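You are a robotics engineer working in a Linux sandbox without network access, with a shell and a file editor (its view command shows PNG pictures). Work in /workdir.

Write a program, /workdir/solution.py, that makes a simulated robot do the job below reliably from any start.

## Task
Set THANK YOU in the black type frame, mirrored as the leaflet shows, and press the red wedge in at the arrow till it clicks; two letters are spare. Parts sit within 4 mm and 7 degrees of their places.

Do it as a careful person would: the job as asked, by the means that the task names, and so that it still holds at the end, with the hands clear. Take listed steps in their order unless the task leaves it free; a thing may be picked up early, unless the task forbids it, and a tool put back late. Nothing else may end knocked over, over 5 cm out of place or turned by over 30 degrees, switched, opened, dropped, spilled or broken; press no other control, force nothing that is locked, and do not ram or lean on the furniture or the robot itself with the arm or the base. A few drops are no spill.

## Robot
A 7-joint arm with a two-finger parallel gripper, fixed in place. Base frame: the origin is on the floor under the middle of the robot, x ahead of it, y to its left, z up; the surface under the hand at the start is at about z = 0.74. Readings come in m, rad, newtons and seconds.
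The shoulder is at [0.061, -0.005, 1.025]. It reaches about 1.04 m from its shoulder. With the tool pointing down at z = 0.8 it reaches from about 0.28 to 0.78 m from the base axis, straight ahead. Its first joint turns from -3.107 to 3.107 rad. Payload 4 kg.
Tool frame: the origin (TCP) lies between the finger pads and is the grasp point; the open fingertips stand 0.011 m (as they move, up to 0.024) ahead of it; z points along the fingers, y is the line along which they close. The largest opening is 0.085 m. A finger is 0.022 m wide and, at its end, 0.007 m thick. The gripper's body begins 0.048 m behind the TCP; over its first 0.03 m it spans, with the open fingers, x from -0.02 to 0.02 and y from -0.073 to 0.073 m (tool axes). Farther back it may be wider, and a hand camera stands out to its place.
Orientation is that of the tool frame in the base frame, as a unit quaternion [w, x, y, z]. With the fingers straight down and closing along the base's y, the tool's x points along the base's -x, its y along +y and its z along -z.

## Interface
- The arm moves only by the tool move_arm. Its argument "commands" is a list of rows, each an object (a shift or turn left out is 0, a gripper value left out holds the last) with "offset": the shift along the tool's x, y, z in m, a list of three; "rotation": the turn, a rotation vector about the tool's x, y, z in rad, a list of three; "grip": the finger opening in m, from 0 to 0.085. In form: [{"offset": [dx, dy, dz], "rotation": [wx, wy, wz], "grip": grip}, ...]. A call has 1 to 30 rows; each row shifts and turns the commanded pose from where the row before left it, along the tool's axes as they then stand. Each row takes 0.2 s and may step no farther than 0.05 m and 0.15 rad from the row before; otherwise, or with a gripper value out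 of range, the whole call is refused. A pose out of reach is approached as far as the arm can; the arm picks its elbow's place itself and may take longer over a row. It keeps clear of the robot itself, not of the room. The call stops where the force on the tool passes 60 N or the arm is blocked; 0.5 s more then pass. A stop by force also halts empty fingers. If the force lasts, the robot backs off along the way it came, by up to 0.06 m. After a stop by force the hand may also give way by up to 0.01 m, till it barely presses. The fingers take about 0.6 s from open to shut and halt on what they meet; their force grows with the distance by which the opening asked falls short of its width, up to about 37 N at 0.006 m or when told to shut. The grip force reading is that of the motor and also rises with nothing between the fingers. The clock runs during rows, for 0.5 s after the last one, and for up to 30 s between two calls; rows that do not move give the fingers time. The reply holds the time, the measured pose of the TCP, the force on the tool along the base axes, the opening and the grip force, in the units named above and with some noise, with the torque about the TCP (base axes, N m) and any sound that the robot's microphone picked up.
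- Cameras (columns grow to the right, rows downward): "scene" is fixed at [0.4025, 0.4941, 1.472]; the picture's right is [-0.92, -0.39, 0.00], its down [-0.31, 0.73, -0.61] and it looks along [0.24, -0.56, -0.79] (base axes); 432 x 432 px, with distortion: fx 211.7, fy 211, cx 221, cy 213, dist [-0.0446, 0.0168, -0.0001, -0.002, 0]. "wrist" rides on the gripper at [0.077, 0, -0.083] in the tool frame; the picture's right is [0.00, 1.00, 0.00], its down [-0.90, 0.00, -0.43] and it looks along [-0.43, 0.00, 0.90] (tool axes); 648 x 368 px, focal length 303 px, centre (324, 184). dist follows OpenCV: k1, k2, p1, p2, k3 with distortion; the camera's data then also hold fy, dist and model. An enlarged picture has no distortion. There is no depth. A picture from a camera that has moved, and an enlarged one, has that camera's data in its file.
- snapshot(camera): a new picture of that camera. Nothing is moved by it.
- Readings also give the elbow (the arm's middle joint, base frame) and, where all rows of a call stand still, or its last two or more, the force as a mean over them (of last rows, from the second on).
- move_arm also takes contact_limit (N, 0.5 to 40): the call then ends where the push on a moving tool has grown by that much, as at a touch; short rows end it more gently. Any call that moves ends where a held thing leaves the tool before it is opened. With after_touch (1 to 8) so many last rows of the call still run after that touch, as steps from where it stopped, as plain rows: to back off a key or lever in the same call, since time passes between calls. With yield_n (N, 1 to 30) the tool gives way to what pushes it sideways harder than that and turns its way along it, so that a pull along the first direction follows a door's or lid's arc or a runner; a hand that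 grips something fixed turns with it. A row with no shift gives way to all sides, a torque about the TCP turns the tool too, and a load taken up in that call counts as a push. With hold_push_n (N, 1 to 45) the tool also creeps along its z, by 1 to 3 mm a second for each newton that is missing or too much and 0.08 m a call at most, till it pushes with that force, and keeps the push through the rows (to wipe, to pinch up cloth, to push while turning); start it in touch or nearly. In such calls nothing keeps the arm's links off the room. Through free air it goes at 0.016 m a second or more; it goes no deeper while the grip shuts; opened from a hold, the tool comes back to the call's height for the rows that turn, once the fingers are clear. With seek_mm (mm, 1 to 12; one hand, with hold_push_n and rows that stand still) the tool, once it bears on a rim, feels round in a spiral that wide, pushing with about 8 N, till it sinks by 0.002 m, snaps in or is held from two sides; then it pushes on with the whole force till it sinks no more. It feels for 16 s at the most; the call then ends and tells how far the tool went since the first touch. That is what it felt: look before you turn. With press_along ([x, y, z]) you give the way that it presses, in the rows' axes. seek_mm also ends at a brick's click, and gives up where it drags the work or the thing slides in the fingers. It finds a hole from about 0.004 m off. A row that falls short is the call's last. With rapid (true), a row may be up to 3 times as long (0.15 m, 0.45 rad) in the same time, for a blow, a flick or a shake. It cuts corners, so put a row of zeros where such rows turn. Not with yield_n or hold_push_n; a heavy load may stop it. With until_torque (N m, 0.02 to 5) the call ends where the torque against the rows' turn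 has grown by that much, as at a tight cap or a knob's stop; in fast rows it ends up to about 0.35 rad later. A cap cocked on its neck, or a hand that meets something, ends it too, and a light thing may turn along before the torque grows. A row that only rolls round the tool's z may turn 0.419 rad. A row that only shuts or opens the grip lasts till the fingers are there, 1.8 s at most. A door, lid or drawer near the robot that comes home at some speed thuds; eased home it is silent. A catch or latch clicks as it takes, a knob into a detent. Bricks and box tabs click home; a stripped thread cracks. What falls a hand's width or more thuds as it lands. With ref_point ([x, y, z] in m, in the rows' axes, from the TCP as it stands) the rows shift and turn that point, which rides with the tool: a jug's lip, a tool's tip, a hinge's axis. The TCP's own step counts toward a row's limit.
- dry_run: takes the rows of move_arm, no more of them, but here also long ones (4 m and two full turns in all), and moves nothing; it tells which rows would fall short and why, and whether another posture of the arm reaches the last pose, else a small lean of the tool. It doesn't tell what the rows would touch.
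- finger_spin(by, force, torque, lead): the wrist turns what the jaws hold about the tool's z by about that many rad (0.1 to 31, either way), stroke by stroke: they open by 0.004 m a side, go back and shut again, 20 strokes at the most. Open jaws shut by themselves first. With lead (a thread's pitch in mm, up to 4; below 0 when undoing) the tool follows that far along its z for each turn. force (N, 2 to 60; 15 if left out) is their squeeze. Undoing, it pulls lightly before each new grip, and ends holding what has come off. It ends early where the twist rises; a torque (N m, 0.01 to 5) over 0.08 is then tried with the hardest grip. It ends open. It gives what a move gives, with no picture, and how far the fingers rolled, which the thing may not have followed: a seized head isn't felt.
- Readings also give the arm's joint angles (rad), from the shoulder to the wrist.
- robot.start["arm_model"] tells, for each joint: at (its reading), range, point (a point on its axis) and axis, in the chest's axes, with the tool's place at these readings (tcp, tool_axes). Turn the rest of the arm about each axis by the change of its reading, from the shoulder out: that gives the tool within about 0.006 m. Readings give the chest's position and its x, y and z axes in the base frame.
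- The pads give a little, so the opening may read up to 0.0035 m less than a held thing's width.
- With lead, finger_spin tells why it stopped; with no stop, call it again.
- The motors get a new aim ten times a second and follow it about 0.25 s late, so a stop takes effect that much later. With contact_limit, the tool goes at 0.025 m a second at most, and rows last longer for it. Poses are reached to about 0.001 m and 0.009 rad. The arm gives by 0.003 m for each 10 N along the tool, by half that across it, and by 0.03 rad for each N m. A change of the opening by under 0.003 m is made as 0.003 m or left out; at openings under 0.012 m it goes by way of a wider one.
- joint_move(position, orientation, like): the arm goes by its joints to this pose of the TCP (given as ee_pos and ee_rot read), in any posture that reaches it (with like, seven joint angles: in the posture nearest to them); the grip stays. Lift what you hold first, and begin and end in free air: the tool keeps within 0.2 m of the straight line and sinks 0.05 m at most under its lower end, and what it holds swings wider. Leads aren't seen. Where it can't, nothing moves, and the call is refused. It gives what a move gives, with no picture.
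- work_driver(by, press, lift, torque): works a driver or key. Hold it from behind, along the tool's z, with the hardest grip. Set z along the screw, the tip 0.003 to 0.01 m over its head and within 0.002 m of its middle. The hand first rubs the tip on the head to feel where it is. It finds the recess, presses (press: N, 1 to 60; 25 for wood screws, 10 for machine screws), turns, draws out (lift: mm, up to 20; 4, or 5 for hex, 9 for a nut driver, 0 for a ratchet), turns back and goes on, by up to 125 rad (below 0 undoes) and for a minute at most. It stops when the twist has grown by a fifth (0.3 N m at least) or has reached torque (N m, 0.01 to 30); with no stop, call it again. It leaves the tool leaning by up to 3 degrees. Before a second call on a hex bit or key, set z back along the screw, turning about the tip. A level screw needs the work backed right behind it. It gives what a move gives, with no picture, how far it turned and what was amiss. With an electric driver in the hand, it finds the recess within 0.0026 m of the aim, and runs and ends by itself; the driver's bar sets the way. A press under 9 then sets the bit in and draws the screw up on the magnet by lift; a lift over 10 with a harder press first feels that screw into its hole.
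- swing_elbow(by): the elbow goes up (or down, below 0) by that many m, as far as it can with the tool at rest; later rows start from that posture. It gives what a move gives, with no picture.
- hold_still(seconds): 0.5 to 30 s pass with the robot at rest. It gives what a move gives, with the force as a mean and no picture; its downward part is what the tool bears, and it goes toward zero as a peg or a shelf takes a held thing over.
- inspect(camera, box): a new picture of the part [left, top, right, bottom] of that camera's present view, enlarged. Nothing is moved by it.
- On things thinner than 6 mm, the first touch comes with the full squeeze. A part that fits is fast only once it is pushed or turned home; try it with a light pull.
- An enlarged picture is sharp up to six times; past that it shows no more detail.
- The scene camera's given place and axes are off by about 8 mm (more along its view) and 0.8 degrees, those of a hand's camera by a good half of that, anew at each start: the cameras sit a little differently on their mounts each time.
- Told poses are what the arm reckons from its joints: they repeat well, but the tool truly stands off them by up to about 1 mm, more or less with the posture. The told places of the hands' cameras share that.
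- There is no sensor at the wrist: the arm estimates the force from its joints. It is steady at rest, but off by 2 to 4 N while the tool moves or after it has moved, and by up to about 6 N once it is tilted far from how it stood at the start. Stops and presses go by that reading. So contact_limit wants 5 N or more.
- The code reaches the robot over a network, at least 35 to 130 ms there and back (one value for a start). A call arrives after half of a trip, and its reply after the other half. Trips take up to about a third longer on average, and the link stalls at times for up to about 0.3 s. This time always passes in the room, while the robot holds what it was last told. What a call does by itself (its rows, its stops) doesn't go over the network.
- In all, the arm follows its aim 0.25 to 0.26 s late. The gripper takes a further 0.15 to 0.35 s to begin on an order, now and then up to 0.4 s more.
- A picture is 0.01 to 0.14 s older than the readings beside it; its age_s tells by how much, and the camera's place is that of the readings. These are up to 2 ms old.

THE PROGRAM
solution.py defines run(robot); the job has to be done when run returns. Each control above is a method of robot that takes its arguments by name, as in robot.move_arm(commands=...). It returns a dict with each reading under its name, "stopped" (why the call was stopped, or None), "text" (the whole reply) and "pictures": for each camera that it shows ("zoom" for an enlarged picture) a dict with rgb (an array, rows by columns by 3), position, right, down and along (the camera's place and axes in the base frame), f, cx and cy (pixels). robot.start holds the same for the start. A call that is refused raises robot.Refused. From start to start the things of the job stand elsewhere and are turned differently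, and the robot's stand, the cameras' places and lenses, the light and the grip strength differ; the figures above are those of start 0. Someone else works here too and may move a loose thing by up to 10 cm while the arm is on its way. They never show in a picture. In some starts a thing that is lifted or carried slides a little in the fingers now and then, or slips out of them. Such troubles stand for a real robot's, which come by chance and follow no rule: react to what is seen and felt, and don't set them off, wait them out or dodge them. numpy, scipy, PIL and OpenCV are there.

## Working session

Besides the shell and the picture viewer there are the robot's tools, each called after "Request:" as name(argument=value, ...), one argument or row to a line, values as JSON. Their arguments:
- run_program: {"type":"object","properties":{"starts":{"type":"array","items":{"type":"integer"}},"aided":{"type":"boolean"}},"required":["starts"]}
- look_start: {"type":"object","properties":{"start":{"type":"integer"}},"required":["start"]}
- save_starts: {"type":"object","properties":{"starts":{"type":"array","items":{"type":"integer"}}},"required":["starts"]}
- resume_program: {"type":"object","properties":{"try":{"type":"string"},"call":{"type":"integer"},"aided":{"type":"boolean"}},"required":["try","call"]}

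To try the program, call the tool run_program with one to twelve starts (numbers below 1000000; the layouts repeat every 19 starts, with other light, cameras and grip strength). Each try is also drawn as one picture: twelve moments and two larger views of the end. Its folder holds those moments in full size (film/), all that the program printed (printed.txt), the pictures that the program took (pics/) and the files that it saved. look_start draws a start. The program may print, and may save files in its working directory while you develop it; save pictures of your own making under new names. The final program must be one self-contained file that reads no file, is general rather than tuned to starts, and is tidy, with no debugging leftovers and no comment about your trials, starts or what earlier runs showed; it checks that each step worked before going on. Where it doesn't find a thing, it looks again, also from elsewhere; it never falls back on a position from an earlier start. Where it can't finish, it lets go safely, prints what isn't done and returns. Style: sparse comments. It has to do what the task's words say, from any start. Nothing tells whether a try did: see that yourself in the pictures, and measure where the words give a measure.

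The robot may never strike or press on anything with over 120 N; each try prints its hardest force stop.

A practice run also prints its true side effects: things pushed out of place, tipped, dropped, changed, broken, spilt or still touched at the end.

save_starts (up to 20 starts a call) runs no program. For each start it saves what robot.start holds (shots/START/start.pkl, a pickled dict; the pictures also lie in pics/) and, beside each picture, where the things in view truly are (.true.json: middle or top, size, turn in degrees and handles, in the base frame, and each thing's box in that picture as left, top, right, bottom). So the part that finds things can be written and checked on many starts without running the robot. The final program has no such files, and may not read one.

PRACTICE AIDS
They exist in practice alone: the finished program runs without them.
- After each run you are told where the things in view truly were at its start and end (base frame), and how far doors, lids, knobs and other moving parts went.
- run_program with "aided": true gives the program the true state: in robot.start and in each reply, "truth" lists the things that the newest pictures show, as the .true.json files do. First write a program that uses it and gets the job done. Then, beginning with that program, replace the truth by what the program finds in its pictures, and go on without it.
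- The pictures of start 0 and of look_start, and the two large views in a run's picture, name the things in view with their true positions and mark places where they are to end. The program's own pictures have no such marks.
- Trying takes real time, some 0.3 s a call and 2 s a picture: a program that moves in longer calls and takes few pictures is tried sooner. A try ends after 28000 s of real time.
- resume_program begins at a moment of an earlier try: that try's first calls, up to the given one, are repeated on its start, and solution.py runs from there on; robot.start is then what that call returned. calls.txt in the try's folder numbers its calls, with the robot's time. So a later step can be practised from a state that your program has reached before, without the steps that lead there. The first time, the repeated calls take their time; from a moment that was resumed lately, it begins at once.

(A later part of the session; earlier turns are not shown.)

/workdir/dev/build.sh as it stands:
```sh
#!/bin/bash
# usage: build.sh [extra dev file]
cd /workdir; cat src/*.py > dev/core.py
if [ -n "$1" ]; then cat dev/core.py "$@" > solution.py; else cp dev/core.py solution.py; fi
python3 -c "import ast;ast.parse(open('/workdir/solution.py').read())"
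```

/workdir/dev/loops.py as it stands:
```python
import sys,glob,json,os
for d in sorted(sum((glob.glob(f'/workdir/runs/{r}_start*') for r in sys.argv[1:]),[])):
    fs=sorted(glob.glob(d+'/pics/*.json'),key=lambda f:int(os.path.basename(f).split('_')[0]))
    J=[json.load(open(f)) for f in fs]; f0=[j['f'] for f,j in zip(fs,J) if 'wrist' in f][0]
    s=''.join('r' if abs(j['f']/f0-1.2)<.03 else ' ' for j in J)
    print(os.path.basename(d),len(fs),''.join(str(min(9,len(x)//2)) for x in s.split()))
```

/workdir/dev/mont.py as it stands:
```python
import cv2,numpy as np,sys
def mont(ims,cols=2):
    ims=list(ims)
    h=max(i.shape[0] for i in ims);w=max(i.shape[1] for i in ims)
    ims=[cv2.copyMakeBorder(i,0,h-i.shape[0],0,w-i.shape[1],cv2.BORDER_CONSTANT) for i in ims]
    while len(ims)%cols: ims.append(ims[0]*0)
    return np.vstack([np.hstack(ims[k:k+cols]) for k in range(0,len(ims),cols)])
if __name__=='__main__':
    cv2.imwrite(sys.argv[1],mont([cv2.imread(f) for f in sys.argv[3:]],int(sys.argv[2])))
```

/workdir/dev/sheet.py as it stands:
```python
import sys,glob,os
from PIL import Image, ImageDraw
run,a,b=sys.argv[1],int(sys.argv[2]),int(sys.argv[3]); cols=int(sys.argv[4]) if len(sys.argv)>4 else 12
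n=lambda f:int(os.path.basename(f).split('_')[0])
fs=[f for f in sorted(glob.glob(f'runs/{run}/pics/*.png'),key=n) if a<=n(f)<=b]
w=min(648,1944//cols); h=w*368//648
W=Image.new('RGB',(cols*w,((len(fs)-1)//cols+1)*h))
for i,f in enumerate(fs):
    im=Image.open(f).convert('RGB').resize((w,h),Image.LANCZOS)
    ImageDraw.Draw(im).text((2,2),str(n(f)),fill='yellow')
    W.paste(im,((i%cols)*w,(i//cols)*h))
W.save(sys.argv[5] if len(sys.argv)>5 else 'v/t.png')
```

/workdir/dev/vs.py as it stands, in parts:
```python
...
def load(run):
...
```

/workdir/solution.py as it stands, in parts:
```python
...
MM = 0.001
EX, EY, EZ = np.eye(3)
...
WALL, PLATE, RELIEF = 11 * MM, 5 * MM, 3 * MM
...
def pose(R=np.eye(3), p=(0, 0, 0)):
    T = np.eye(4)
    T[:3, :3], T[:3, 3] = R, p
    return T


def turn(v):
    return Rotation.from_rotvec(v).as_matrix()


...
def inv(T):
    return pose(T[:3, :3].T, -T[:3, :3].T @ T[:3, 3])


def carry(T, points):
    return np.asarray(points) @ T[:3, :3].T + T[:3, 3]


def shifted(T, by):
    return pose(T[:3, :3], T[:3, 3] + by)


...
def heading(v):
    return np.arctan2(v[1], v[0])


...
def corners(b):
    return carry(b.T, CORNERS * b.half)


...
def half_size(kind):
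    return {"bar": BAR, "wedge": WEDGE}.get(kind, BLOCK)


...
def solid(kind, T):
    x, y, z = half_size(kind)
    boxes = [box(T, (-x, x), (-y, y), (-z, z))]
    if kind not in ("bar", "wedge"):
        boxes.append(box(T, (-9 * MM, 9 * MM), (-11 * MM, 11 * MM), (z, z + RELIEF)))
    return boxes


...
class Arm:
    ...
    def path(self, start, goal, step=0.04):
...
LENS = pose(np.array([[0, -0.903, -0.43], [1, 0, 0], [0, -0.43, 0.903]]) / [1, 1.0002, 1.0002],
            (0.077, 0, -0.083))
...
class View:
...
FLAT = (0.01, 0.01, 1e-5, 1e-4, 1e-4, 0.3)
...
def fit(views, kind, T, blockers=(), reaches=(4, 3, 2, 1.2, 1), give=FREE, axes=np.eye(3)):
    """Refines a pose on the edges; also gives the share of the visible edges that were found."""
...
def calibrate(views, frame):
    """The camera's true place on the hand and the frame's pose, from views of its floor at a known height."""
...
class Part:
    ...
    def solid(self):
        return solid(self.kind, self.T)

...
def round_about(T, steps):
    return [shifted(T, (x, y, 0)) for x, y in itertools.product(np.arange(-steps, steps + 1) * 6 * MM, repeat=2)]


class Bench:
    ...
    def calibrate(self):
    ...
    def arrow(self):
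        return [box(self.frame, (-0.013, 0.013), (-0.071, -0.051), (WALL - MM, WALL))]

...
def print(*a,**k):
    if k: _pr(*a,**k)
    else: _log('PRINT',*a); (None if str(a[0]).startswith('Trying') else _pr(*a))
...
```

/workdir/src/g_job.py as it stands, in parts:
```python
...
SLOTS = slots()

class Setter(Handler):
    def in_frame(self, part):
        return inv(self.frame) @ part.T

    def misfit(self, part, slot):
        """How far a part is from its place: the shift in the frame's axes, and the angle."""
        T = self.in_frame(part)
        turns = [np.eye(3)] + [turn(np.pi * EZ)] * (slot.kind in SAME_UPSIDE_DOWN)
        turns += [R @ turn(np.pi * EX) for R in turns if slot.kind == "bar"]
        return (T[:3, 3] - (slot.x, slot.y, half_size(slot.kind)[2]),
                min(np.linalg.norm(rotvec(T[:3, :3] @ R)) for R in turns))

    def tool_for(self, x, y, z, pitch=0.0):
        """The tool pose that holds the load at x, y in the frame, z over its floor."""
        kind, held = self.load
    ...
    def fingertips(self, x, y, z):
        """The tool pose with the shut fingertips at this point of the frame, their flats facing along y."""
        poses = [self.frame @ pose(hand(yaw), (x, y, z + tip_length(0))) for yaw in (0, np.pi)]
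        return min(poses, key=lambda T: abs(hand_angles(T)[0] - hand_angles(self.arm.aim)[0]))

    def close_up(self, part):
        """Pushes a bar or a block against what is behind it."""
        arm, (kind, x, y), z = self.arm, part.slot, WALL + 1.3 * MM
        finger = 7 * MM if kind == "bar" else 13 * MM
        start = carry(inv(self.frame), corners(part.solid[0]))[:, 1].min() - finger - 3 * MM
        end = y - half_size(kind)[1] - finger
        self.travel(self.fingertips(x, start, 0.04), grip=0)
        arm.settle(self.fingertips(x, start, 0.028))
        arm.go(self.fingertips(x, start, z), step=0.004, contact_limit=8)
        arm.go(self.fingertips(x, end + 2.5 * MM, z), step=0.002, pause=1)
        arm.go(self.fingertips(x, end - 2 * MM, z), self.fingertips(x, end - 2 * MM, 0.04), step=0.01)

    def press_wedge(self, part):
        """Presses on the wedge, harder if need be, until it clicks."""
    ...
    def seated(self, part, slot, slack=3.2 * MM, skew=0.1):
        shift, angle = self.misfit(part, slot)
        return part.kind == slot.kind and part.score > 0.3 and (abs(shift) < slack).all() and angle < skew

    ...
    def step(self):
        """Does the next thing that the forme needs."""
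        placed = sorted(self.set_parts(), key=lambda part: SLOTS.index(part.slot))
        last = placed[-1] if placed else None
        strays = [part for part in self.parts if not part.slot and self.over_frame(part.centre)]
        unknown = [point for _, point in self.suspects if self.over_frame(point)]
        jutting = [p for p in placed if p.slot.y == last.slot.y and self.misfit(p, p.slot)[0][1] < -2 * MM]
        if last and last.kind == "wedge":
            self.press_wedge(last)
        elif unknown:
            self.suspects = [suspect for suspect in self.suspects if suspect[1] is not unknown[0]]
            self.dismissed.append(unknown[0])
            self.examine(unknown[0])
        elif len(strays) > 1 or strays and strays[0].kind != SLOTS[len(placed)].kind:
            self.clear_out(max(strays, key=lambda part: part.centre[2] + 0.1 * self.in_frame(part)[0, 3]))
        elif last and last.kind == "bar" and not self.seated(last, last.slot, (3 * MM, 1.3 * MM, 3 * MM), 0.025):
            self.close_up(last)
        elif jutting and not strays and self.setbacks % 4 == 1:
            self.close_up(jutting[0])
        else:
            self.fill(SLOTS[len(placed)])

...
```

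```bash
cd /workdir && python3 - <<'E'
p='src/g_job.py'; s=open(p).read()
def rep(a,b):
    global s
    assert s.count(a)==1,a
    s=s.replace(a,b)
rep('''class Setter(Handler):
    def in_frame(self, part):
''','''class Setter(Handler):
    def __init__(self, robot):
        super().__init__(robot)
        self.pushes = dict.fromkeys(SLOTS, 0)

    def in_frame(self, part):
''')
rep('''    def close_up(self, part):
        """Pushes a bar or a block against what is behind it."""
        arm, (kind, x, y), z = self.arm, part.slot, WALL + 1.3 * MM
        finger = 7 * MM if kind == "bar" else 13 * MM
        start = carry(inv(self.frame), corners(part.solid[0]))[:, 1].min() - finger - 3 * MM
        end = y - half_size(kind)[1] - finger
''','''    def shortfall(self, part):
        """How far a part's outermost corner still stands out towards the arrow."""
        front = carry(inv(self.frame), corners(part.solid[0]))[:, 1].min()
        return part.slot.y - half_size(part.kind)[1] - front

    def close_up(self, part):
        """Pushes a bar or a block against what is behind it."""
        arm, (kind, x, y), z = self.arm, part.slot, WALL + 1.3 * MM
        end = y - half_size(kind)[1] - (7 * MM if kind == "bar" else 13 * MM)
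        start = end - max(0, self.shortfall(part)) - 3 * MM
''')
rep('''self.fingertips(x, end - 2 * MM, 0.04), step=0.01)
''','''self.fingertips(x, end - 2 * MM, 0.04), step=0.01)
        self.pushes[part.slot] += 1
''')
rep('''last.kind == "bar" and not self.seated(last, last.slot, (3 * MM, 1.3 * MM, 3 * MM), 0.025):''',
    '''last.kind == "bar" and self.shortfall(last) > (1.5 * MM if self.pushes[last.slot] < 2 else 3 * MM):''')
open(p,'w').write(s)
E
dev/build.sh && diff final_candidate_2.py solution.py; awk 'length>120' solution.py | wc -l
cd dev && cat > t_short.py <<'E'
# shortfall of the last bar in all recorded states, against the former rule
from vs import *
import re
rows=[]
for f in sorted(glob.glob('../runs/04[13457]*/log.txt')):
    prev=None
    for l in open(f):
        m=re.match(r'\[(\d+)\] (review|close_up) (.*)\(',l)
        if not m: continue
        if m[2]=='review':
            items=[x.strip() for x in m[3].split(' | ') if x.strip() and 'STRAY' not in x]
            if items and items[-1].startswith('ba'):
                d=re.search(r'd\((\S+) (\S+) (\S+)\) a(\d+)',items[-1])
                rows.append((prev=='close_up',round(-float(d[2])+60*np.radians(float(d[4]))) if d else 0))
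        prev=m[2]
from collections import Counter
print('after a push',sorted(Counter(v for p,v in rows if p).items())); print('otherwise',sorted(Counter(v for p,v in rows if not p).items()))
E
python3 t_short.py
```

```text
1471a1472,1475
>     def __init__(self, robot):
>         super().__init__(robot)
>         self.pushes = dict.fromkeys(SLOTS, 0)
> 
1561a1566,1570
>     def shortfall(self, part):
>         """How far a part's outermost corner still stands out towards the arrow."""
>         front = carry(inv(self.frame), corners(part.solid[0]))[:, 1].min()
>         return part.slot.y - half_size(part.kind)[1] - front
> 
1565,1567c1574,1575
<         finger = 7 * MM if kind == "bar" else 13 * MM
<         start = carry(inv(self.frame), corners(part.solid[0]))[:, 1].min() - finger - 3 * MM
<         end = y - half_size(kind)[1] - finger
---
>         end = y - half_size(kind)[1] - (7 * MM if kind == "bar" else 13 * MM)
>         start = end - max(0, self.shortfall(part)) - 3 * MM
1572a1581
>         self.pushes[part.slot] += 1
1679c1688
<         elif last and last.kind == "bar" and not self.seated(last, last.slot, (3 * MM, 1.3 * MM, 3 * MM), 0.025):
---
>         elif last and last.kind == "bar" and self.shortfall(last) > (1.5 * MM if self.pushes[last.slot] < 2 else 3 * MM):
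1
after a push [(-2, 8), (-1, 2), (0, 55)]
otherwise [(-2, 2), (0, 55), (11, 2), (12, 8), (13, 9), (14, 7), (15, 1), (19, 1), (20, 23), (21, 3)]
```

```bash
cd /workdir && sed -i 's/(1.5 \* MM if self.pushes\[last.slot\] < 2 else 3 \* MM):/(1.5 if self.pushes[last.slot] < 2 else 3) * MM:/' src/g_job.py && dev/build.sh && awk 'length>120' solution.py | wc -l && grep -n -i -E "debug|truth|pickle|open\(" solution.py; grep -n "shortfall\|pushes" solution.py
```

```text
0
1474:        self.pushes = dict.fromkeys(SLOTS, 0)
1566:    def shortfall(self, part):
1575:        start = end - max(0, self.shortfall(part)) - 3 * MM
1581:        self.pushes[part.slot] += 1
1688:        elif last and last.kind == "bar" and self.shortfall(last) > (1.5 if self.pushes[last.slot] < 2 else 3) * MM:
```

Request:
run_program(
  starts=[308],
  aided=true,
)

```text
start 308: the program ran to its end; ended at 862 s after 489 calls; force stops 0; side effects: none; picture: runs/048_start308/film.png
truly, at the start (base frame, m): letter t type block middle [0.668, -0.202, 0.762], turned 106.0 degrees; letter h type block middle [0.733, 0.009, 0.762], turned -26.0 degrees; letter a type block middle [0.646, -0.367, 0.762], turned -50.0 degrees; letter n type block middle [0.736, 0.357, 0.762], turned 32.0 degrees; letter k type block middle [0.679, 0.121, 0.762], turned 178.0 degrees; heart type block middle [0.752, -0.096, 0.762], turned 21.0 degrees; letter y type block middle [0.647, 0.183, 0.762], turned -116.0 degrees; letter o type block middle [0.594, -0.332, 0.762], turned 27.0 degrees; letter u type block middle [0.642, 0.287, 0.762], turned 152.0 degrees; heart type block middle [0.757, 0.197, 0.762], turned -60.0 degrees; spacing bar middle [0.497, 0.206, 0.758], turned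 -159.0 degrees; spacing bar middle [0.408, 0.08, 0.748], turned -92.0 degrees; red locking wedge middle [0.536, -0.128, 0.757], turned 130.0 degrees; letter e type block middle [0.605, -0.2, 0.762], turned -94.0 degrees; letter v type block middle [0.68, -0.13, 0.762], turned -85.0 degrees; black type frame middle [0.615, 0.015, 0.758], turned -90.0 degrees
truly, at the end (base frame, m): letter t type block middle [0.652, -0.032, 0.767], turned -90.0 degrees; letter h type block middle [0.652, -0.008, 0.767], turned -90.0 degrees; letter a type block middle [0.652, 0.016, 0.767], turned -90.0 degrees; letter n type block middle [0.652, 0.04, 0.767], turned -90.0 degrees; letter k type block middle [0.652, 0.064, 0.767], turned -90.0 degrees; heart type block middle [0.608, 0.064, 0.767], turned -90.0 degrees; letter y type block middle [0.608, -0.008, 0.767], turned -90.0 degrees; letter o type block middle [0.608, 0.016, 0.767], turned 90.0 degrees; letter u type block middle [0.608, 0.04, 0.767], turned -90.0 degrees; heart type block middle [0.608, -0.032, 0.767], turned -90.0 degrees; spacing bar middle [0.63, 0.016, 0.763], turned -90.0 degrees; spacing bar middle [0.586, 0.016, 0.763], turned -90.0 degrees; red locking wedge middle [0.571, 0.016, 0.766], turned 90.0 degrees; black type frame middle [0.615, 0.016, 0.758], turned -90.0 degrees; green project board middle [0.615, 0.015, 0.745], turned -90.0 degrees; letter v type block middle [0.68, -0.13, 0.762], turned -85.0 degrees
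THANK YOU is set and the wedge has clicked in.
```

```bash
cd /workdir && python3 dev/loops.py 048
```

```text
048_start308 123 1111112111111212
```

Request:
run_program(
  starts=[407,408,409,410,411,412,413,414,415,416,417,418],
  aided=false,
)

```text
start 407: the program ran to its end; ended at 950 s after 518 calls; force stops 0; side effects: none; picture: runs/049_start407/film.png
truly, at the start (base frame, m): letter t type block middle [0.765, 0.059, 0.762], turned 175.0 degrees; letter h type block middle [0.747, 0.105, 0.762], turned 90.0 degrees; letter a type block middle [0.68, -0.341, 0.762], turned 143.0 degrees; letter n type block middle [0.633, 0.284, 0.762], turned 107.0 degrees; letter k type block middle [0.65, 0.179, 0.762], turned -69.0 degrees; heart type block middle [0.739, -0.018, 0.762], turned -58.0 degrees; letter y type block middle [0.726, 0.185, 0.762], turned 164.0 degrees; letter o type block middle [0.568, -0.355, 0.762], turned -86.0 degrees; letter u type block middle [0.697, 0.315, 0.762], turned -135.0 degrees; heart type block middle [0.753, -0.192, 0.762], turned 161.0 degrees; spacing bar middle [0.488, -0.109, 0.758], turned -90.0 degrees; spacing bar middle [0.456, -0.305, 0.758], turned 163.0 degrees; red locking wedge middle [0.432, -0.034, 0.752], turned -164.0 degrees; black type frame middle [0.615, -0.035, 0.758], turned -90.0 degrees; green project board middle [0.615, -0.035, 0.745], turned -90.0 degrees; letter v type block middle [0.68, -0.18, 0.762], turned -85.0 degrees
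truly, at the end (base frame, m): letter t type block middle [0.652, -0.082, 0.767], turned -90.0 degrees; letter h type block middle [0.652, -0.058, 0.767], turned 90.0 degrees; letter a type block middle [0.652, -0.034, 0.767], turned -90.0 degrees; letter n type block middle [0.652, -0.01, 0.767], turned 90.0 degrees; letter k type block middle [0.652, 0.014, 0.767], turned -90.0 degrees; heart type block middle [0.608, 0.014, 0.767], turned -90.0 degrees; letter y type block middle [0.608, -0.058, 0.767], turned -90.0 degrees; letter o type block middle [0.608, -0.034, 0.767], turned -90.0 degrees; letter u type block middle [0.608, -0.01, 0.767], turned -90.0 degrees; heart type block middle [0.608, -0.083, 0.767], turned -90.0 degrees; spacing bar middle [0.63, -0.035, 0.763], turned -90.0 degrees; spacing bar middle [0.586, -0.034, 0.763], turned 90.0 degrees; red locking wedge middle [0.571, -0.035, 0.766], turned -90.0 degrees; black type frame middle [0.615, -0.035, 0.758], turned -90.0 degrees; green project board middle [0.615, -0.035, 0.745], turned -90.0 degrees; letter v type block middle [0.68, -0.18, 0.762], turned -85.0 degrees
Trying again: A is no longer where it was
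THANK YOU is set and the wedge has clicked in.

start 408: the program ran to its end; ended at 955 s after 544 calls; force stops 0; side effects: none; picture: runs/049_start408/film.png
truly, at the start (base frame, m): letter t type block middle [0.744, -0.217, 0.762], turned 73.0 degrees; letter h type block middle [0.625, 0.038, 0.762], turned 33.0 degrees; letter a type block middle [0.688, -0.314, 0.762], turned -151.0 degrees; letter n type block middle [0.684, 0.293, 0.762], turned -59.0 degrees; letter k type block middle [0.76, -0.007, 0.762], turned 76.0 degrees; heart type block middle [0.763, -0.307, 0.762], turned 173.0 degrees; letter y type block middle [0.745, 0.108, 0.762], turned -105.0 degrees; letter o type block middle [0.747, -0.372, 0.762], turned 90.0 degrees; letter u type block middle [0.745, 0.239, 0.762], turned 70.0 degrees; heart type block middle [0.743, -0.086, 0.762], turned 82.0 degrees; spacing bar middle [0.554, 0.146, 0.758], turned -78.0 degrees; spacing bar middle [0.428, -0.115, 0.754], turned 52.0 degrees; red locking wedge middle [0.506, -0.157, 0.757], turned -64.0 degrees; letter e type block middle [0.605, -0.3, 0.762], turned -94.0 degrees
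truly, at the end (base frame, m): letter t type block middle [0.652, -0.133, 0.767], turned -90.0 degrees; letter h type block middle [0.652, -0.108, 0.767], turned 90.0 degrees; letter a type block middle [0.652, -0.084, 0.767], turned -90.0 degrees; letter n type block middle [0.652, -0.06, 0.767], turned -90.0 degrees; letter k type block middle [0.652, -0.036, 0.767], turned -90.0 degrees; heart type block middle [0.608, -0.133, 0.767], turned -90.0 degrees; letter y type block middle [0.608, -0.108, 0.767], turned -90.0 degrees; letter o type block middle [0.608, -0.084, 0.767], turned -90.0 degrees; letter u type block middle [0.608, -0.06, 0.767], turned -90.0 degrees; heart type block middle [0.608, -0.036, 0.767], turned -90.0 degrees; spacing bar middle [0.63, -0.085, 0.763], turned -90.0 degrees; spacing bar middle [0.586, -0.084, 0.763], turned 90.0 degrees; red locking wedge middle [0.571, -0.085, 0.766], turned 90.0 degrees; black type frame middle [0.615, -0.085, 0.758], turned -90.0 degrees; green project board middle [0.615, -0.085, 0.745], turned -90.0 degrees; letter v type block middle [0.68, -0.23, 0.762], turned -85.0 degrees
Trying again: stopped in row 9: the held thing left the tool
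THANK YOU is set and the wedge has clicked in.

start 409: the program ran to its end; ended at 926 s after 567 calls; force stops 0; side effects: none; picture: runs/049_start409/film.png
truly, at the start (base frame, m): letter t type block middle [0.605, -0.28, 0.762], turned -86.0 degrees; letter h type block middle [0.745, 0.054, 0.762], turned 179.0 degrees; letter a type block middle [0.711, -0.435, 0.762], turned -13.0 degrees; letter n type block middle [0.605, 0.209, 0.762], turned 96.0 degrees; letter k type block middle [0.748, -0.173, 0.762], turned -77.0 degrees; heart type block middle [0.734, -0.097, 0.762], turned 22.0 degrees; letter y type block middle [0.674, 0.073, 0.762], turned 112.0 degrees; letter o type block middle [0.709, -0.507, 0.762], turned -116.0 degrees; letter u type block middle [0.731, 0.115, 0.762], turned 4.0 degrees; heart type block middle [0.74, -0.007, 0.762], turned -18.0 degrees; spacing bar middle [0.502, 0.156, 0.758], turned -107.0 degrees; spacing bar middle [0.475, -0.37, 0.758], turned -66.0 degrees; red locking wedge middle [0.444, -0.053, 0.747], turned -90.0 degrees; pack of backing boards middle [0.55, 0.555, 0.749], turned -2.0 degrees
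truly, at the end (base frame, m): letter t type block middle [0.652, -0.182, 0.767], turned -90.0 degrees; letter h type block middle [0.652, -0.158, 0.767], turned 90.0 degrees; letter a type block middle [0.652, -0.134, 0.767], turned -90.0 degrees; letter n type block middle [0.652, -0.11, 0.767], turned 90.0 degrees; letter k type block middle [0.652, -0.086, 0.767], turned -90.0 degrees; heart type block middle [0.608, -0.183, 0.767], turned -90.0 degrees; letter y type block middle [0.608, -0.158, 0.767], turned -90.0 degrees; letter o type block middle [0.608, -0.134, 0.767], turned -90.0 degrees; letter u type block middle [0.608, -0.11, 0.767], turned -90.0 degrees; heart type block middle [0.608, -0.086, 0.767], turned -90.0 degrees; spacing bar middle [0.586, -0.134, 0.763], turned -90.0 degrees; spacing bar middle [0.63, -0.135, 0.763], turned -90.0 degrees; red locking wedge middle [0.571, -0.135, 0.766], turned -90.0 degrees; black type frame middle [0.615, -0.135, 0.758], turned -90.0 degrees; green project board middle [0.615, -0.135, 0.745], turned -90.0 degrees; letter v type block middle [0.68, -0.28, 0.762], turned -85.0 degrees
Trying again: H is no longer where it was
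Trying again: the fingers missed wedge
THANK YOU is set and the wedge has clicked in.

start 410: the program ran to its end; ended at 881 s after 507 calls; force stops 0; side effects: none; picture: runs/049_start410/film.png
truly, at the start (base frame, m): letter t type block middle [0.603, -0.213, 0.762], turned 56.0 degrees; letter h type block middle [0.729, 0.023, 0.762], turned -80.0 degrees; letter a type block middle [0.763, -0.341, 0.762], turned -104.0 degrees; letter n type block middle [0.631, 0.24, 0.762], turned 48.0 degrees; letter k type block middle [0.727, -0.222, 0.762], turned -104.0 degrees; heart type block middle [0.745, -0.28, 0.762], turned -87.0 degrees; letter y type block middle [0.569, 0.03, 0.762], turned 119.0 degrees; letter o type block middle [0.729, -0.404, 0.762], turned -12.0 degrees; letter u type block middle [0.577, 0.272, 0.762], turned 179.0 degrees; heart type block middle [0.719, -0.034, 0.762], turned -33.0 degrees; spacing bar middle [0.543, 0.273, 0.758], turned 92.0 degrees; spacing bar middle [0.544, -0.351, 0.758], turned -99.0 degrees; red locking wedge middle [0.401, -0.039, 0.747], turned 77.0 degrees; black type frame middle [0.615, -0.085, 0.758], turned -90.0 degrees
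truly, at the end (base frame, m): letter t type block middle [0.652, -0.132, 0.767], turned -90.0 degrees; letter h type block middle [0.652, -0.108, 0.767], turned -90.0 degrees; letter a type block middle [0.652, -0.084, 0.767], turned -90.0 degrees; letter n type block middle [0.652, -0.06, 0.767], turned 90.0 degrees; letter k type block middle [0.652, -0.036, 0.767], turned -90.0 degrees; heart type block middle [0.608, -0.133, 0.767], turned -90.0 degrees; letter y type block middle [0.608, -0.108, 0.767], turned -90.0 degrees; letter o type block middle [0.608, -0.084, 0.767], turned -90.0 degrees; letter u type block middle [0.608, -0.06, 0.767], turned -90.0 degrees; heart type block middle [0.608, -0.036, 0.767], turned -90.0 degrees; spacing bar middle [0.586, -0.084, 0.763], turned 90.0 degrees; spacing bar middle [0.63, -0.085, 0.763], turned -90.0 degrees; red locking wedge middle [0.571, -0.085, 0.766], turned -90.0 degrees; black type frame middle [0.615, -0.085, 0.758], turned -90.0 degrees; green project board middle [0.615, -0.085, 0.745], turned -90.0 degrees; letter v type block middle [0.68, -0.23, 0.762], turned -85.0 degrees
THANK YOU is set and the wedge has clicked in.

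start 411: the program ran to its end; ended at 990 s after 558 calls; force stops 0; side effects: none; picture: runs/049_start411/film.png
truly, at the start (base frame, m): letter t type block middle [0.63, -0.159, 0.762], turned -25.0 degrees; letter h type block middle [0.729, 0.062, 0.762], turned -177.0 degrees; letter a type block middle [0.751, -0.267, 0.762], turned -165.0 degrees; letter n type block middle [0.744, 0.285, 0.762], turned -67.0 degrees; letter k type block middle [0.731, -0.2, 0.762], turned -30.0 degrees; heart type block middle [0.721, -0.053, 0.762], turned -71.0 degrees; letter y type block middle [0.713, 0.11, 0.762], turned -79.0 degrees; letter o type block middle [0.761, -0.34, 0.762], turned -81.0 degrees; letter u type block middle [0.603, 0.312, 0.762], turned 68.0 degrees; heart type block middle [0.66, 0.1, 0.762], turned -93.0 degrees; spacing bar middle [0.436, 0.2, 0.754], turned 64.0 degrees; spacing bar middle [0.45, -0.131, 0.757], turned -148.0 degrees; red locking wedge middle [0.501, 0.013, 0.757], turned -11.0 degrees
truly, at the end (base frame, m): letter t type block middle [0.652, -0.082, 0.767], turned -90.0 degrees; letter h type block middle [0.652, -0.058, 0.767], turned -90.0 degrees; letter a type block middle [0.652, -0.034, 0.767], turned -90.0 degrees; letter n type block middle [0.652, -0.01, 0.767], turned -90.0 degrees; letter k type block middle [0.652, 0.014, 0.767], turned -90.0 degrees; heart type block middle [0.608, 0.014, 0.767], turned -90.0 degrees; letter y type block middle [0.608, -0.058, 0.767], turned -90.0 degrees; letter o type block middle [0.608, -0.034, 0.767], turned 90.0 degrees; letter u type block middle [0.608, -0.01, 0.767], turned -90.0 degrees; heart type block middle [0.608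, -0.082, 0.767], turned -90.0 degrees; spacing bar middle [0.63, -0.035, 0.763], turned 90.0 degrees; spacing bar middle [0.586, -0.034, 0.763], turned 90.0 degrees; red locking wedge middle [0.571, -0.035, 0.766], turned 90.0 degrees; black type frame middle [0.615, -0.035, 0.758], turned -90.0 degrees; green project board middle [0.615, -0.035, 0.745], turned -90.0 degrees; letter v type block middle [0.68, -0.18, 0.762], turned -85.0 degrees
THANK YOU is set and the wedge has clicked in.

start 412: the program ran to its end; ended at 841 s after 516 calls; force stops 0; side effects: none; picture: runs/049_start412/film.png
truly, at the start (base frame, m): letter t type block middle [0.731, -0.275, 0.762], turned 52.0 degrees; letter h type block middle [0.728, -0.156, 0.762], turned -80.0 degrees; letter a type block middle [0.752, -0.538, 0.762], turned 126.0 degrees; letter n type block middle [0.637, 0.126, 0.762], turned 91.0 degrees; letter k type block middle [0.605, -0.062, 0.762], turned -45.0 degrees; heart type block middle [0.73, -0.334, 0.762], turned -94.0 degrees; letter y type block middle [0.605, 0.03, 0.762], turned -88.0 degrees; letter o type block middle [0.746, -0.475, 0.762], turned 86.0 degrees; letter u type block middle [0.568, 0.168, 0.762], turned -72.0 degrees; heart type block middle [0.737, 0.027, 0.762], turned -102.0 degrees; spacing bar middle [0.543, -0.018, 0.758], turned 86.0 degrees; spacing bar middle [0.55, -0.512, 0.758], turned 124.0 degrees; red locking wedge middle [0.462, -0.192, 0.757], turned 95.0 degrees; black type frame middle [0.615, -0.185, 0.758], turned -90.0 degrees; green project board middle [0.615, -0.185, 0.745], turned -90.0 degrees; letter e type block middle [0.605, -0.4, 0.762], turned -94.0 degrees
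truly, at the end (base frame, m): letter t type block middle [0.652, -0.232, 0.767], turned -90.0 degrees; letter h type block middle [0.652, -0.208, 0.767], turned -90.0 degrees; letter a type block middle [0.652, -0.184, 0.767], turned -90.0 degrees; letter n type block middle [0.652, -0.16, 0.767], turned 90.0 degrees; letter k type block middle [0.652, -0.136, 0.767], turned -90.0 degrees; heart type block middle [0.608, -0.232, 0.767], turned -90.0 degrees; letter y type block middle [0.608, -0.208, 0.767], turned -90.0 degrees; letter o type block middle [0.608, -0.184, 0.767], turned -90.0 degrees; letter u type block middle [0.608, -0.16, 0.767], turned -90.0 degrees; heart type block middle [0.608, -0.136, 0.767], turned -90.0 degrees; spacing bar middle [0.63, -0.184, 0.763], turned 90.0 degrees; spacing bar middle [0.586, -0.184, 0.763], turned 90.0 degrees; red locking wedge middle [0.571, -0.185, 0.766], turned -90.0 degrees; black type frame middle [0.615, -0.184, 0.758], turned -90.0 degrees; green project board middle [0.615, -0.185, 0.745], turned -90.0 degrees; letter v type block middle [0.68, -0.33, 0.762], turned -85.0 degrees
THANK YOU is set and the wedge has clicked in.

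start 413: the program ran to its end; ended at 899 s after 522 calls; force stops 0; side effects: none; picture: runs/049_start413/film.png
truly, at the start (base frame, m): letter t type block middle [0.726, -0.152, 0.762], turned -1.0 degrees; letter h type block middle [0.755, 0.115, 0.762], turned -88.0 degrees; letter a type block middle [0.71, -0.349, 0.762], turned 157.0 degrees; letter n type block middle [0.754, 0.263, 0.762], turned 41.0 degrees; letter k type block middle [0.749, 0.04, 0.762], turned 139.0 degrees; heart type block middle [0.733, -0.247, 0.762], turned 76.0 degrees; letter y type block middle [0.631, 0.161, 0.762], turned 46.0 degrees; letter o type block middle [0.645, -0.383, 0.762], turned -57.0 degrees; letter u type block middle [0.575, 0.226, 0.762], turned 110.0 degrees; heart type block middle [0.626, 0.083, 0.762], turned -36.0 degrees; spacing bar middle [0.454, 0.19, 0.758], turned 2.0 degrees; spacing bar middle [0.481, -0.191, 0.758], turned -99.0 degrees; red locking wedge middle [0.501, 0.085, 0.757], turned -168.0 degrees; letter e type block middle [0.605, -0.25, 0.762], turned -94.0 degrees; letter v type block middle [0.68, -0.18, 0.762], turned -85.0 degrees; black type frame middle [0.615, -0.035, 0.758], turned -90.0 degrees
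truly, at the end (base frame, m): letter t type block middle [0.652, -0.082, 0.767], turned -90.0 degrees; letter h type block middle [0.652, -0.058, 0.767], turned -90.0 degrees; letter a type block middle [0.652, -0.034, 0.767], turned -90.0 degrees; letter n type block middle [0.652, -0.01, 0.767], turned -90.0 degrees; letter k type block middle [0.652, 0.014, 0.767], turned -90.0 degrees; heart type block middle [0.608, -0.083, 0.767], turned -90.0 degrees; letter y type block middle [0.608, -0.058, 0.767], turned -90.0 degrees; letter o type block middle [0.608, -0.034, 0.767], turned -90.0 degrees; letter u type block middle [0.608, -0.01, 0.767], turned -90.0 degrees; heart type block middle [0.608, 0.014, 0.767], turned -90.0 degrees; spacing bar middle [0.63, -0.035, 0.763], turned 90.0 degrees; spacing bar middle [0.586, -0.034, 0.763], turned -90.0 degrees; red locking wedge middle [0.571, -0.034, 0.766], turned 90.0 degrees; black type frame middle [0.615, -0.034, 0.758], turned -90.0 degrees; green project board middle [0.615, -0.035, 0.745], turned -90.0 degrees; letter v type block middle [0.68, -0.18, 0.762], turned -85.0 degrees
Trying again: stopped in row 3: the held thing left the tool
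Trying again: stopped in row 1: the held thing left the tool
THANK YOU is set and the wedge has clicked in.

start 414: the program ran to its end; ended at 1085 s after 607 calls; force stops 0; side effects: none; picture: runs/049_start414/film.png
truly, at the start (base frame, m): letter t type block middle [0.739, -0.277, 0.762], turned 69.0 degrees; letter h type block middle [0.75, -0.115, 0.762], turned -159.0 degrees; letter a type block middle [0.667, -0.453, 0.762], turned 174.0 degrees; letter n type block middle [0.603, 0.223, 0.762], turned -121.0 degrees; letter k type block middle [0.729, 0.073, 0.762], turned -116.0 degrees; heart type block middle [0.68, -0.35, 0.762], turned -83.0 degrees; letter y type block middle [0.75, 0.001, 0.762], turned 108.0 degrees; letter o type block middle [0.751, -0.462, 0.762], turned -171.0 degrees; letter u type block middle [0.726, 0.184, 0.762], turned 151.0 degrees; heart type block middle [0.687, -0.016, 0.762], turned 176.0 degrees; spacing bar middle [0.467, 0.055, 0.758], turned 12.0 degrees; spacing bar middle [0.441, -0.334, 0.755], turned 124.0 degrees; red locking wedge middle [0.534, -0.276, 0.757], turned 179.0 degrees; pack of backing boards middle [0.55, 0.555, 0.749], turned -2.0 degrees
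truly, at the end (base frame, m): letter t type block middle [0.652, -0.182, 0.767], turned -90.0 degrees; letter h type block middle [0.652, -0.158, 0.767], turned -90.0 degrees; letter a type block middle [0.652, -0.134, 0.767], turned -90.0 degrees; letter n type block middle [0.652, -0.11, 0.767], turned -90.0 degrees; letter k type block middle [0.652, -0.086, 0.767], turned -90.0 degrees; heart type block middle [0.608, -0.182, 0.767], turned -90.0 degrees; letter y type block middle [0.608, -0.158, 0.767], turned -90.0 degrees; letter o type block middle [0.608, -0.134, 0.767], turned 90.0 degrees; letter u type block middle [0.608, -0.11, 0.767], turned -90.0 degrees; heart type block middle [0.608, -0.086, 0.767], turned -90.0 degrees; spacing bar middle [0.586, -0.134, 0.763], turned 90.0 degrees; spacing bar middle [0.63, -0.134, 0.763], turned 90.0 degrees; red locking wedge middle [0.571, -0.135, 0.766], turned 91.0 degrees; black type frame middle [0.615, -0.135, 0.758], turned -90.0 degrees; green project board middle [0.615, -0.135, 0.745], turned -90.0 degrees; letter v type block middle [0.68, -0.28, 0.762], turned -85.0 degrees
Trying again: stopped in row 3: the held thing left the tool
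Trying again: T has slid too far in the fingers
Trying again: stopped in row 5: the held thing left the tool
THANK YOU is set and the wedge has clicked in.

start 415: the program ran to its end; ended at 841 s after 502 calls; force stops 0; side effects: none; picture: runs/049_start415/film.png
truly, at the start (base frame, m): letter t type block middle [0.677, -0.014, 0.762], turned -2.0 degrees; letter h type block middle [0.749, -0.002, 0.762], turned -58.0 degrees; letter a type block middle [0.753, -0.433, 0.762], turned -129.0 degrees; letter n type block middle [0.733, 0.104, 0.762], turned 4.0 degrees; letter k type block middle [0.728, -0.285, 0.762], turned 164.0 degrees; heart type block middle [0.664, -0.347, 0.762], turned 172.0 degrees; letter y type block middle [0.731, -0.108, 0.762], turned 140.0 degrees; letter o type block middle [0.708, -0.494, 0.762], turned -92.0 degrees; letter u type block middle [0.587, 0.241, 0.762], turned 72.0 degrees; heart type block middle [0.747, 0.052, 0.762], turned 164.0 degrees; spacing bar middle [0.476, 0.111, 0.758], turned 148.0 degrees; spacing bar middle [0.5, -0.265, 0.758], turned 158.0 degrees; red locking wedge middle [0.465, -0.034, 0.757], turned 155.0 degrees
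truly, at the end (base frame, m): letter t type block middle [0.652, -0.182, 0.767], turned -90.0 degrees; letter h type block middle [0.652, -0.158, 0.767], turned -90.0 degrees; letter a type block middle [0.652, -0.134, 0.767], turned -90.0 degrees; letter n type block middle [0.652, -0.11, 0.767], turned 90.0 degrees; letter k type block middle [0.652, -0.086, 0.767], turned -90.0 degrees; heart type block middle [0.608, -0.182, 0.767], turned -90.0 degrees; letter y type block middle [0.608, -0.158, 0.767], turned -90.0 degrees; letter o type block middle [0.608, -0.134, 0.767], turned -90.0 degrees; letter u type block middle [0.608, -0.11, 0.767], turned -90.0 degrees; heart type block middle [0.608, -0.086, 0.767], turned -90.0 degrees; spacing bar middle [0.63, -0.134, 0.763], turned 90.0 degrees; spacing bar middle [0.586, -0.134, 0.763], turned 90.0 degrees; red locking wedge middle [0.571, -0.135, 0.766], turned -90.0 degrees; black type frame middle [0.615, -0.135, 0.758], turned -90.0 degrees; green project board middle [0.615, -0.135, 0.745], turned -90.0 degrees; letter v type block middle [0.68, -0.28, 0.762], turned -85.0 degrees
Trying again: K is no longer where it was
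THANK YOU is set and the wedge has clicked in.

start 416: the program ran to its end; ended at 1139 s after 615 calls; force stops 0; side effects: none; picture: runs/049_start416/film.png
truly, at the start (base frame, m): letter t type block middle [0.725, -0.211, 0.762], turned 3.0 degrees; letter h type block middle [0.758, -0.054, 0.762], turned 179.0 degrees; letter a type block middle [0.72, -0.337, 0.762], turned 4.0 degrees; letter n type block middle [0.802, 0.267, 0.755], turned 80.0 degrees; letter k type block middle [0.761, 0.153, 0.762], turned 159.0 degrees; heart type block middle [0.754, -0.099, 0.762], turned -14.0 degrees; letter y type block middle [0.732, 0.094, 0.762], turned -123.0 degrees; letter o type block middle [0.662, -0.264, 0.762], turned 140.0 degrees; letter u type block middle [0.674, 0.292, 0.762], turned 65.0 degrees; heart type block middle [0.6, 0.09, 0.762], turned 148.0 degrees; spacing bar middle [0.476, 0.07, 0.758], turned 51.0 degrees; spacing bar middle [0.468, -0.213, 0.758], turned -147.0 degrees; red locking wedge middle [0.466, -0.079, 0.757], turned 51.0 degrees
truly, at the end (base frame, m): letter t type block middle [0.651, -0.079, 0.767], turned -91.0 degrees; letter h type block middle [0.652, -0.055, 0.767], turned 89.0 degrees; letter a type block middle [0.652, -0.031, 0.767], turned -91.0 degrees; letter n type block middle [0.653, -0.007, 0.767], turned -91.0 degrees; letter k type block middle [0.653, 0.017, 0.767], turned -91.0 degrees; heart type block middle [0.607, -0.078, 0.767], turned -91.0 degrees; letter y type block middle [0.608, -0.054, 0.767], turned -91.0 degrees; letter o type block middle [0.608, -0.03, 0.767], turned 89.0 degrees; letter u type block middle [0.609, -0.006, 0.767], turned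 -91.0 degrees; heart type block middle [0.609, 0.018, 0.767], turned -91.0 degrees; spacing bar middle [0.586, -0.03, 0.763], turned 89.0 degrees; spacing bar middle [0.63, -0.031, 0.763], turned -91.0 degrees; red locking wedge middle [0.571, -0.03, 0.766], turned -92.0 degrees; black type frame middle [0.615, -0.031, 0.758], turned -91.0 degrees; green project board middle [0.615, -0.035, 0.745], turned -90.0 degrees; letter v type block middle [0.68, -0.18, 0.762], turned -85.0 degrees
THANK YOU is set and the wedge has clicked in.

start 417: the program ran to its end; ended at 917 s after 543 calls; force stops 0; side effects: none; picture: runs/049_start417/film.png
truly, at the start (base frame, m): letter t type block middle [0.654, -0.3, 0.762], turned 64.0 degrees; letter h type block middle [0.719, 0.003, 0.762], turned 12.0 degrees; letter a type block middle [0.712, -0.406, 0.762], turned 175.0 degrees; letter n type block middle [0.584, 0.268, 0.762], turned 29.0 degrees; letter k type block middle [0.75, 0.083, 0.762], turned 17.0 degrees; heart type block middle [0.752, -0.105, 0.762], turned -100.0 degrees; letter y type block middle [0.576, 0.102, 0.762], turned -109.0 degrees; letter o type block middle [0.715, -0.36, 0.762], turned -113.0 degrees; letter u type block middle [0.748, 0.179, 0.762], turned 79.0 degrees; heart type block middle [0.601, -0.197, 0.762], turned -96.0 degrees; spacing bar middle [0.467, 0.084, 0.758], turned -72.0 degrees; spacing bar middle [0.503, -0.246, 0.758], turned -32.0 degrees; red locking wedge middle [0.424, -0.094, 0.747], turned -75.0 degrees; black type frame middle [0.615, -0.085, 0.758], turned -90.0 degrees; green project board middle [0.615, -0.085, 0.745], turned -90.0 degrees
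truly, at the end (base frame, m): letter t type block middle [0.652, -0.133, 0.767], turned -90.0 degrees; letter h type block middle [0.652, -0.108, 0.767], turned 90.0 degrees; letter a type block middle [0.652, -0.084, 0.767], turned -90.0 degrees; letter n type block middle [0.652, -0.06, 0.767], turned 90.0 degrees; letter k type block middle [0.652, -0.036, 0.767], turned -90.0 degrees; heart type block middle [0.608, -0.132, 0.767], turned -90.0 degrees; letter y type block middle [0.608, -0.108, 0.767], turned -90.0 degrees; letter o type block middle [0.608, -0.084, 0.767], turned 90.0 degrees; letter u type block middle [0.608, -0.06, 0.767], turned -90.0 degrees; heart type block middle [0.608, -0.036, 0.767], turned -90.0 degrees; spacing bar middle [0.586, -0.084, 0.763], turned -90.0 degrees; spacing bar middle [0.63, -0.084, 0.763], turned -90.0 degrees; red locking wedge middle [0.571, -0.085, 0.766], turned 90.0 degrees; black type frame middle [0.615, -0.085, 0.758], turned -90.0 degrees; green project board middle [0.615, -0.085, 0.745], turned -90.0 degrees; letter v type block middle [0.68, -0.23, 0.762], turned -85.0 degrees
THANK YOU is set and the wedge has clicked in.

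start 418: the program ran to its end; ended at 1024 s after 567 calls; force stops 0; side effects: none; picture: runs/049_start418/film.png
truly, at the start (base frame, m): letter t type block middle [0.573, -0.011, 0.762], turned 79.0 degrees; letter h type block middle [0.652, 0.085, 0.762], turned 177.0 degrees; letter a type block middle [0.727, -0.4, 0.762], turned 61.0 degrees; letter n type block middle [0.632, 0.246, 0.762], turned 58.0 degrees; letter k type block middle [0.714, 0.0, 0.762], turned -126.0 degrees; heart type block middle [0.755, -0.301, 0.762], turned 73.0 degrees; letter y type block middle [0.736, -0.174, 0.762], turned 148.0 degrees; letter o type block middle [0.662, -0.379, 0.762], turned 118.0 degrees; letter u type block middle [0.701, 0.105, 0.762], turned 55.0 degrees; heart type block middle [0.754, -0.229, 0.762], turned -108.0 degrees; spacing bar middle [0.439, 0.033, 0.755], turned 55.0 degrees; spacing bar middle [0.42, -0.349, 0.747], turned 111.0 degrees; red locking wedge middle [0.44, -0.078, 0.753], turned 131.0 degrees; letter e type block middle [0.605, -0.35, 0.762], turned -94.0 degrees
truly, at the end (base frame, m): letter t type block middle [0.652, -0.182, 0.767], turned -90.0 degrees; letter h type block middle [0.652, -0.158, 0.767], turned 90.0 degrees; letter a type block middle [0.652, -0.134, 0.767], turned -90.0 degrees; letter n type block middle [0.652, -0.11, 0.767], turned 90.0 degrees; letter k type block middle [0.652, -0.086, 0.767], turned -90.0 degrees; heart type block middle [0.608, -0.182, 0.767], turned -90.0 degrees; letter y type block middle [0.608, -0.158, 0.767], turned -90.0 degrees; letter o type block middle [0.608, -0.134, 0.767], turned 90.0 degrees; letter u type block middle [0.608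, -0.11, 0.767], turned -90.0 degrees; heart type block middle [0.608, -0.086, 0.767], turned -90.0 degrees; spacing bar middle [0.586, -0.134, 0.763], turned 90.0 degrees; spacing bar middle [0.63, -0.134, 0.763], turned -90.0 degrees; red locking wedge middle [0.571, -0.135, 0.766], turned 90.0 degrees; black type frame middle [0.615, -0.134, 0.758], turned -90.0 degrees; green project board middle [0.615, -0.135, 0.745], turned -90.0 degrees; letter v type block middle [0.68, -0.28, 0.762], turned -85.0 degrees
Trying again: stopped in row 26: the held thing left the tool
Trying again: stopped in row 5: the held thing left the tool
THANK YOU is set and the wedge has clicked in.
```

```bash
cd /workdir && cp solution.py final_candidate_3.py && cp -r src src_bak_049 && python3 dev/loops.py 049 && python3 - <<'E'
import glob,re,cv2,numpy as np,os
ims=[]
for s in range(407,419):
    d=f'runs/049_start{s}'
    p=sorted(glob.glob(d+'/pics/*_zoom.png'),key=lambda f:int(re.match(r'\d+',os.path.basename(f)).group()))
    im=cv2.imread(p[-1]); im=cv2.resize(im,(486,276))
    cv2.putText(im,str(s),(5,22),0,0.8,(255,255,255),2); ims.append(im)
cv2.imwrite('v/ends_049.png',np.vstack([np.hstack(ims[i:i+3]) for i in range(0,12,3)]))
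E
cd dev && cat > t_416.py <<'E'
from vs import *
import os,sys
from PIL import Image
run=sys.argv[1]
fs=sorted(glob.glob(f'/workdir/runs/{run}/pics/*.json'),key=lambda f:int(os.path.basename(f).split('_')[0]))[2:]
def pic(f,lens,bal=np.ones(3)):
    j=json.load(open(f)); j['rgb']=np.array(Image.open(f[:-4]+'png').convert('RGB'))
    told=pose(Rotation.from_matrix(np.array([j[k] for k in ('right','down','along')]).T).as_matrix(),j['position'])@inv(LENS)
    v=View(j,told,lens,0.085,bal); v.n=int(os.path.basename(f).split('_')[0]); return v
cv=[pic(f,LENS) for f in fs[1:7]]
g=pose(turn(-np.pi/2*EZ),(0.615,float(sys.argv[2]),0.755))
lens,frame,m=min((calibrate(cv,T) for T in round_about(g,1)),key=lambda r:r[2])
print(frame[:3,3]*1000,m*1000)
f0=cv[0].f; rv=[v for v in (pic(f,lens) for f in fs[7:]) if abs(v.f/f0-1.2)<.03]
for a,b in zip(rv[::2],rv[1::2]):
    T,found=max((fit([a,b],'frame',S,give=FLAT) for S in round_about(frame,0)+[shifted(frame,(0,.003,0))]),key=lambda r:r[1])
    print(a.n,b.n,T[:2,3]*1000,round(np.degrees(heading(T[:3,0])),2),round(found,2))
E
python3 t_416.py 049_start416 -0.035; cd ..; python3 dev/sheet.py 049_start416 0 999 14 v/s416.png
```

```text
049_start407 128 11111112111111212
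049_start408 136 1111111211111111212
049_start409 148 11111111211111121112
049_start410 128 11111121111111212
049_start411 135 111111121111111212
049_start412 133 111111121111111212
049_start413 134 111111112111111212
049_start414 162 111111111121111111212
049_start415 130 11111112111111212
049_start416 153 1111111112111111212
049_start417 135 111111121111112112
049_start418 149 11111111211111111212
[615.04 -35.15 755.  ] 0.10561292655602587
71 75 [615.36 -35.99] -90.2 0.56
133 136 [615.23 -35.96] -90.33 0.51
169 174 [615.4  -36.29] -90.05 0.65
199 204 [615.72 -36.35] -90.02 0.66
226 231 [615.38 -36.22] -90.03 0.62
254 259 [615.68 -36.37] -90.02 0.63
281 283 [615.5  -36.13] -90.48 0.43
305 308 [615.36 -36.26] -90.16 0.55
335 338 [615.47 -36.14] -90.2 0.41
365 367 [615.53 -36.  ] -90.12 0.49
377 379 [615.57 -35.92] -90.19 0.5
403 407 [615.58 -36.33] -89.98 0.52
433 438 [615.7  -36.17] -90.03 0.55
463 466 [615.42 -36.11] -90.08 0.55
489 491 [615.18 -35.61] -90.09 0.52
516 520 [615.8  -36.38] -90.03 0.57
546 551 [615.7 -36. ] -90.0 0.53
584 587 [615.3  -32.78] -91.04 0.47
594 597 [615.73 -32.63] -91.06 0.42
621 626 [615.64 -32.87] -91.04 0.56
655 660 [615.64 -32.8 ] -91.11 0.49
667 669 [615.77 -32.96] -91.3 0.41
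```

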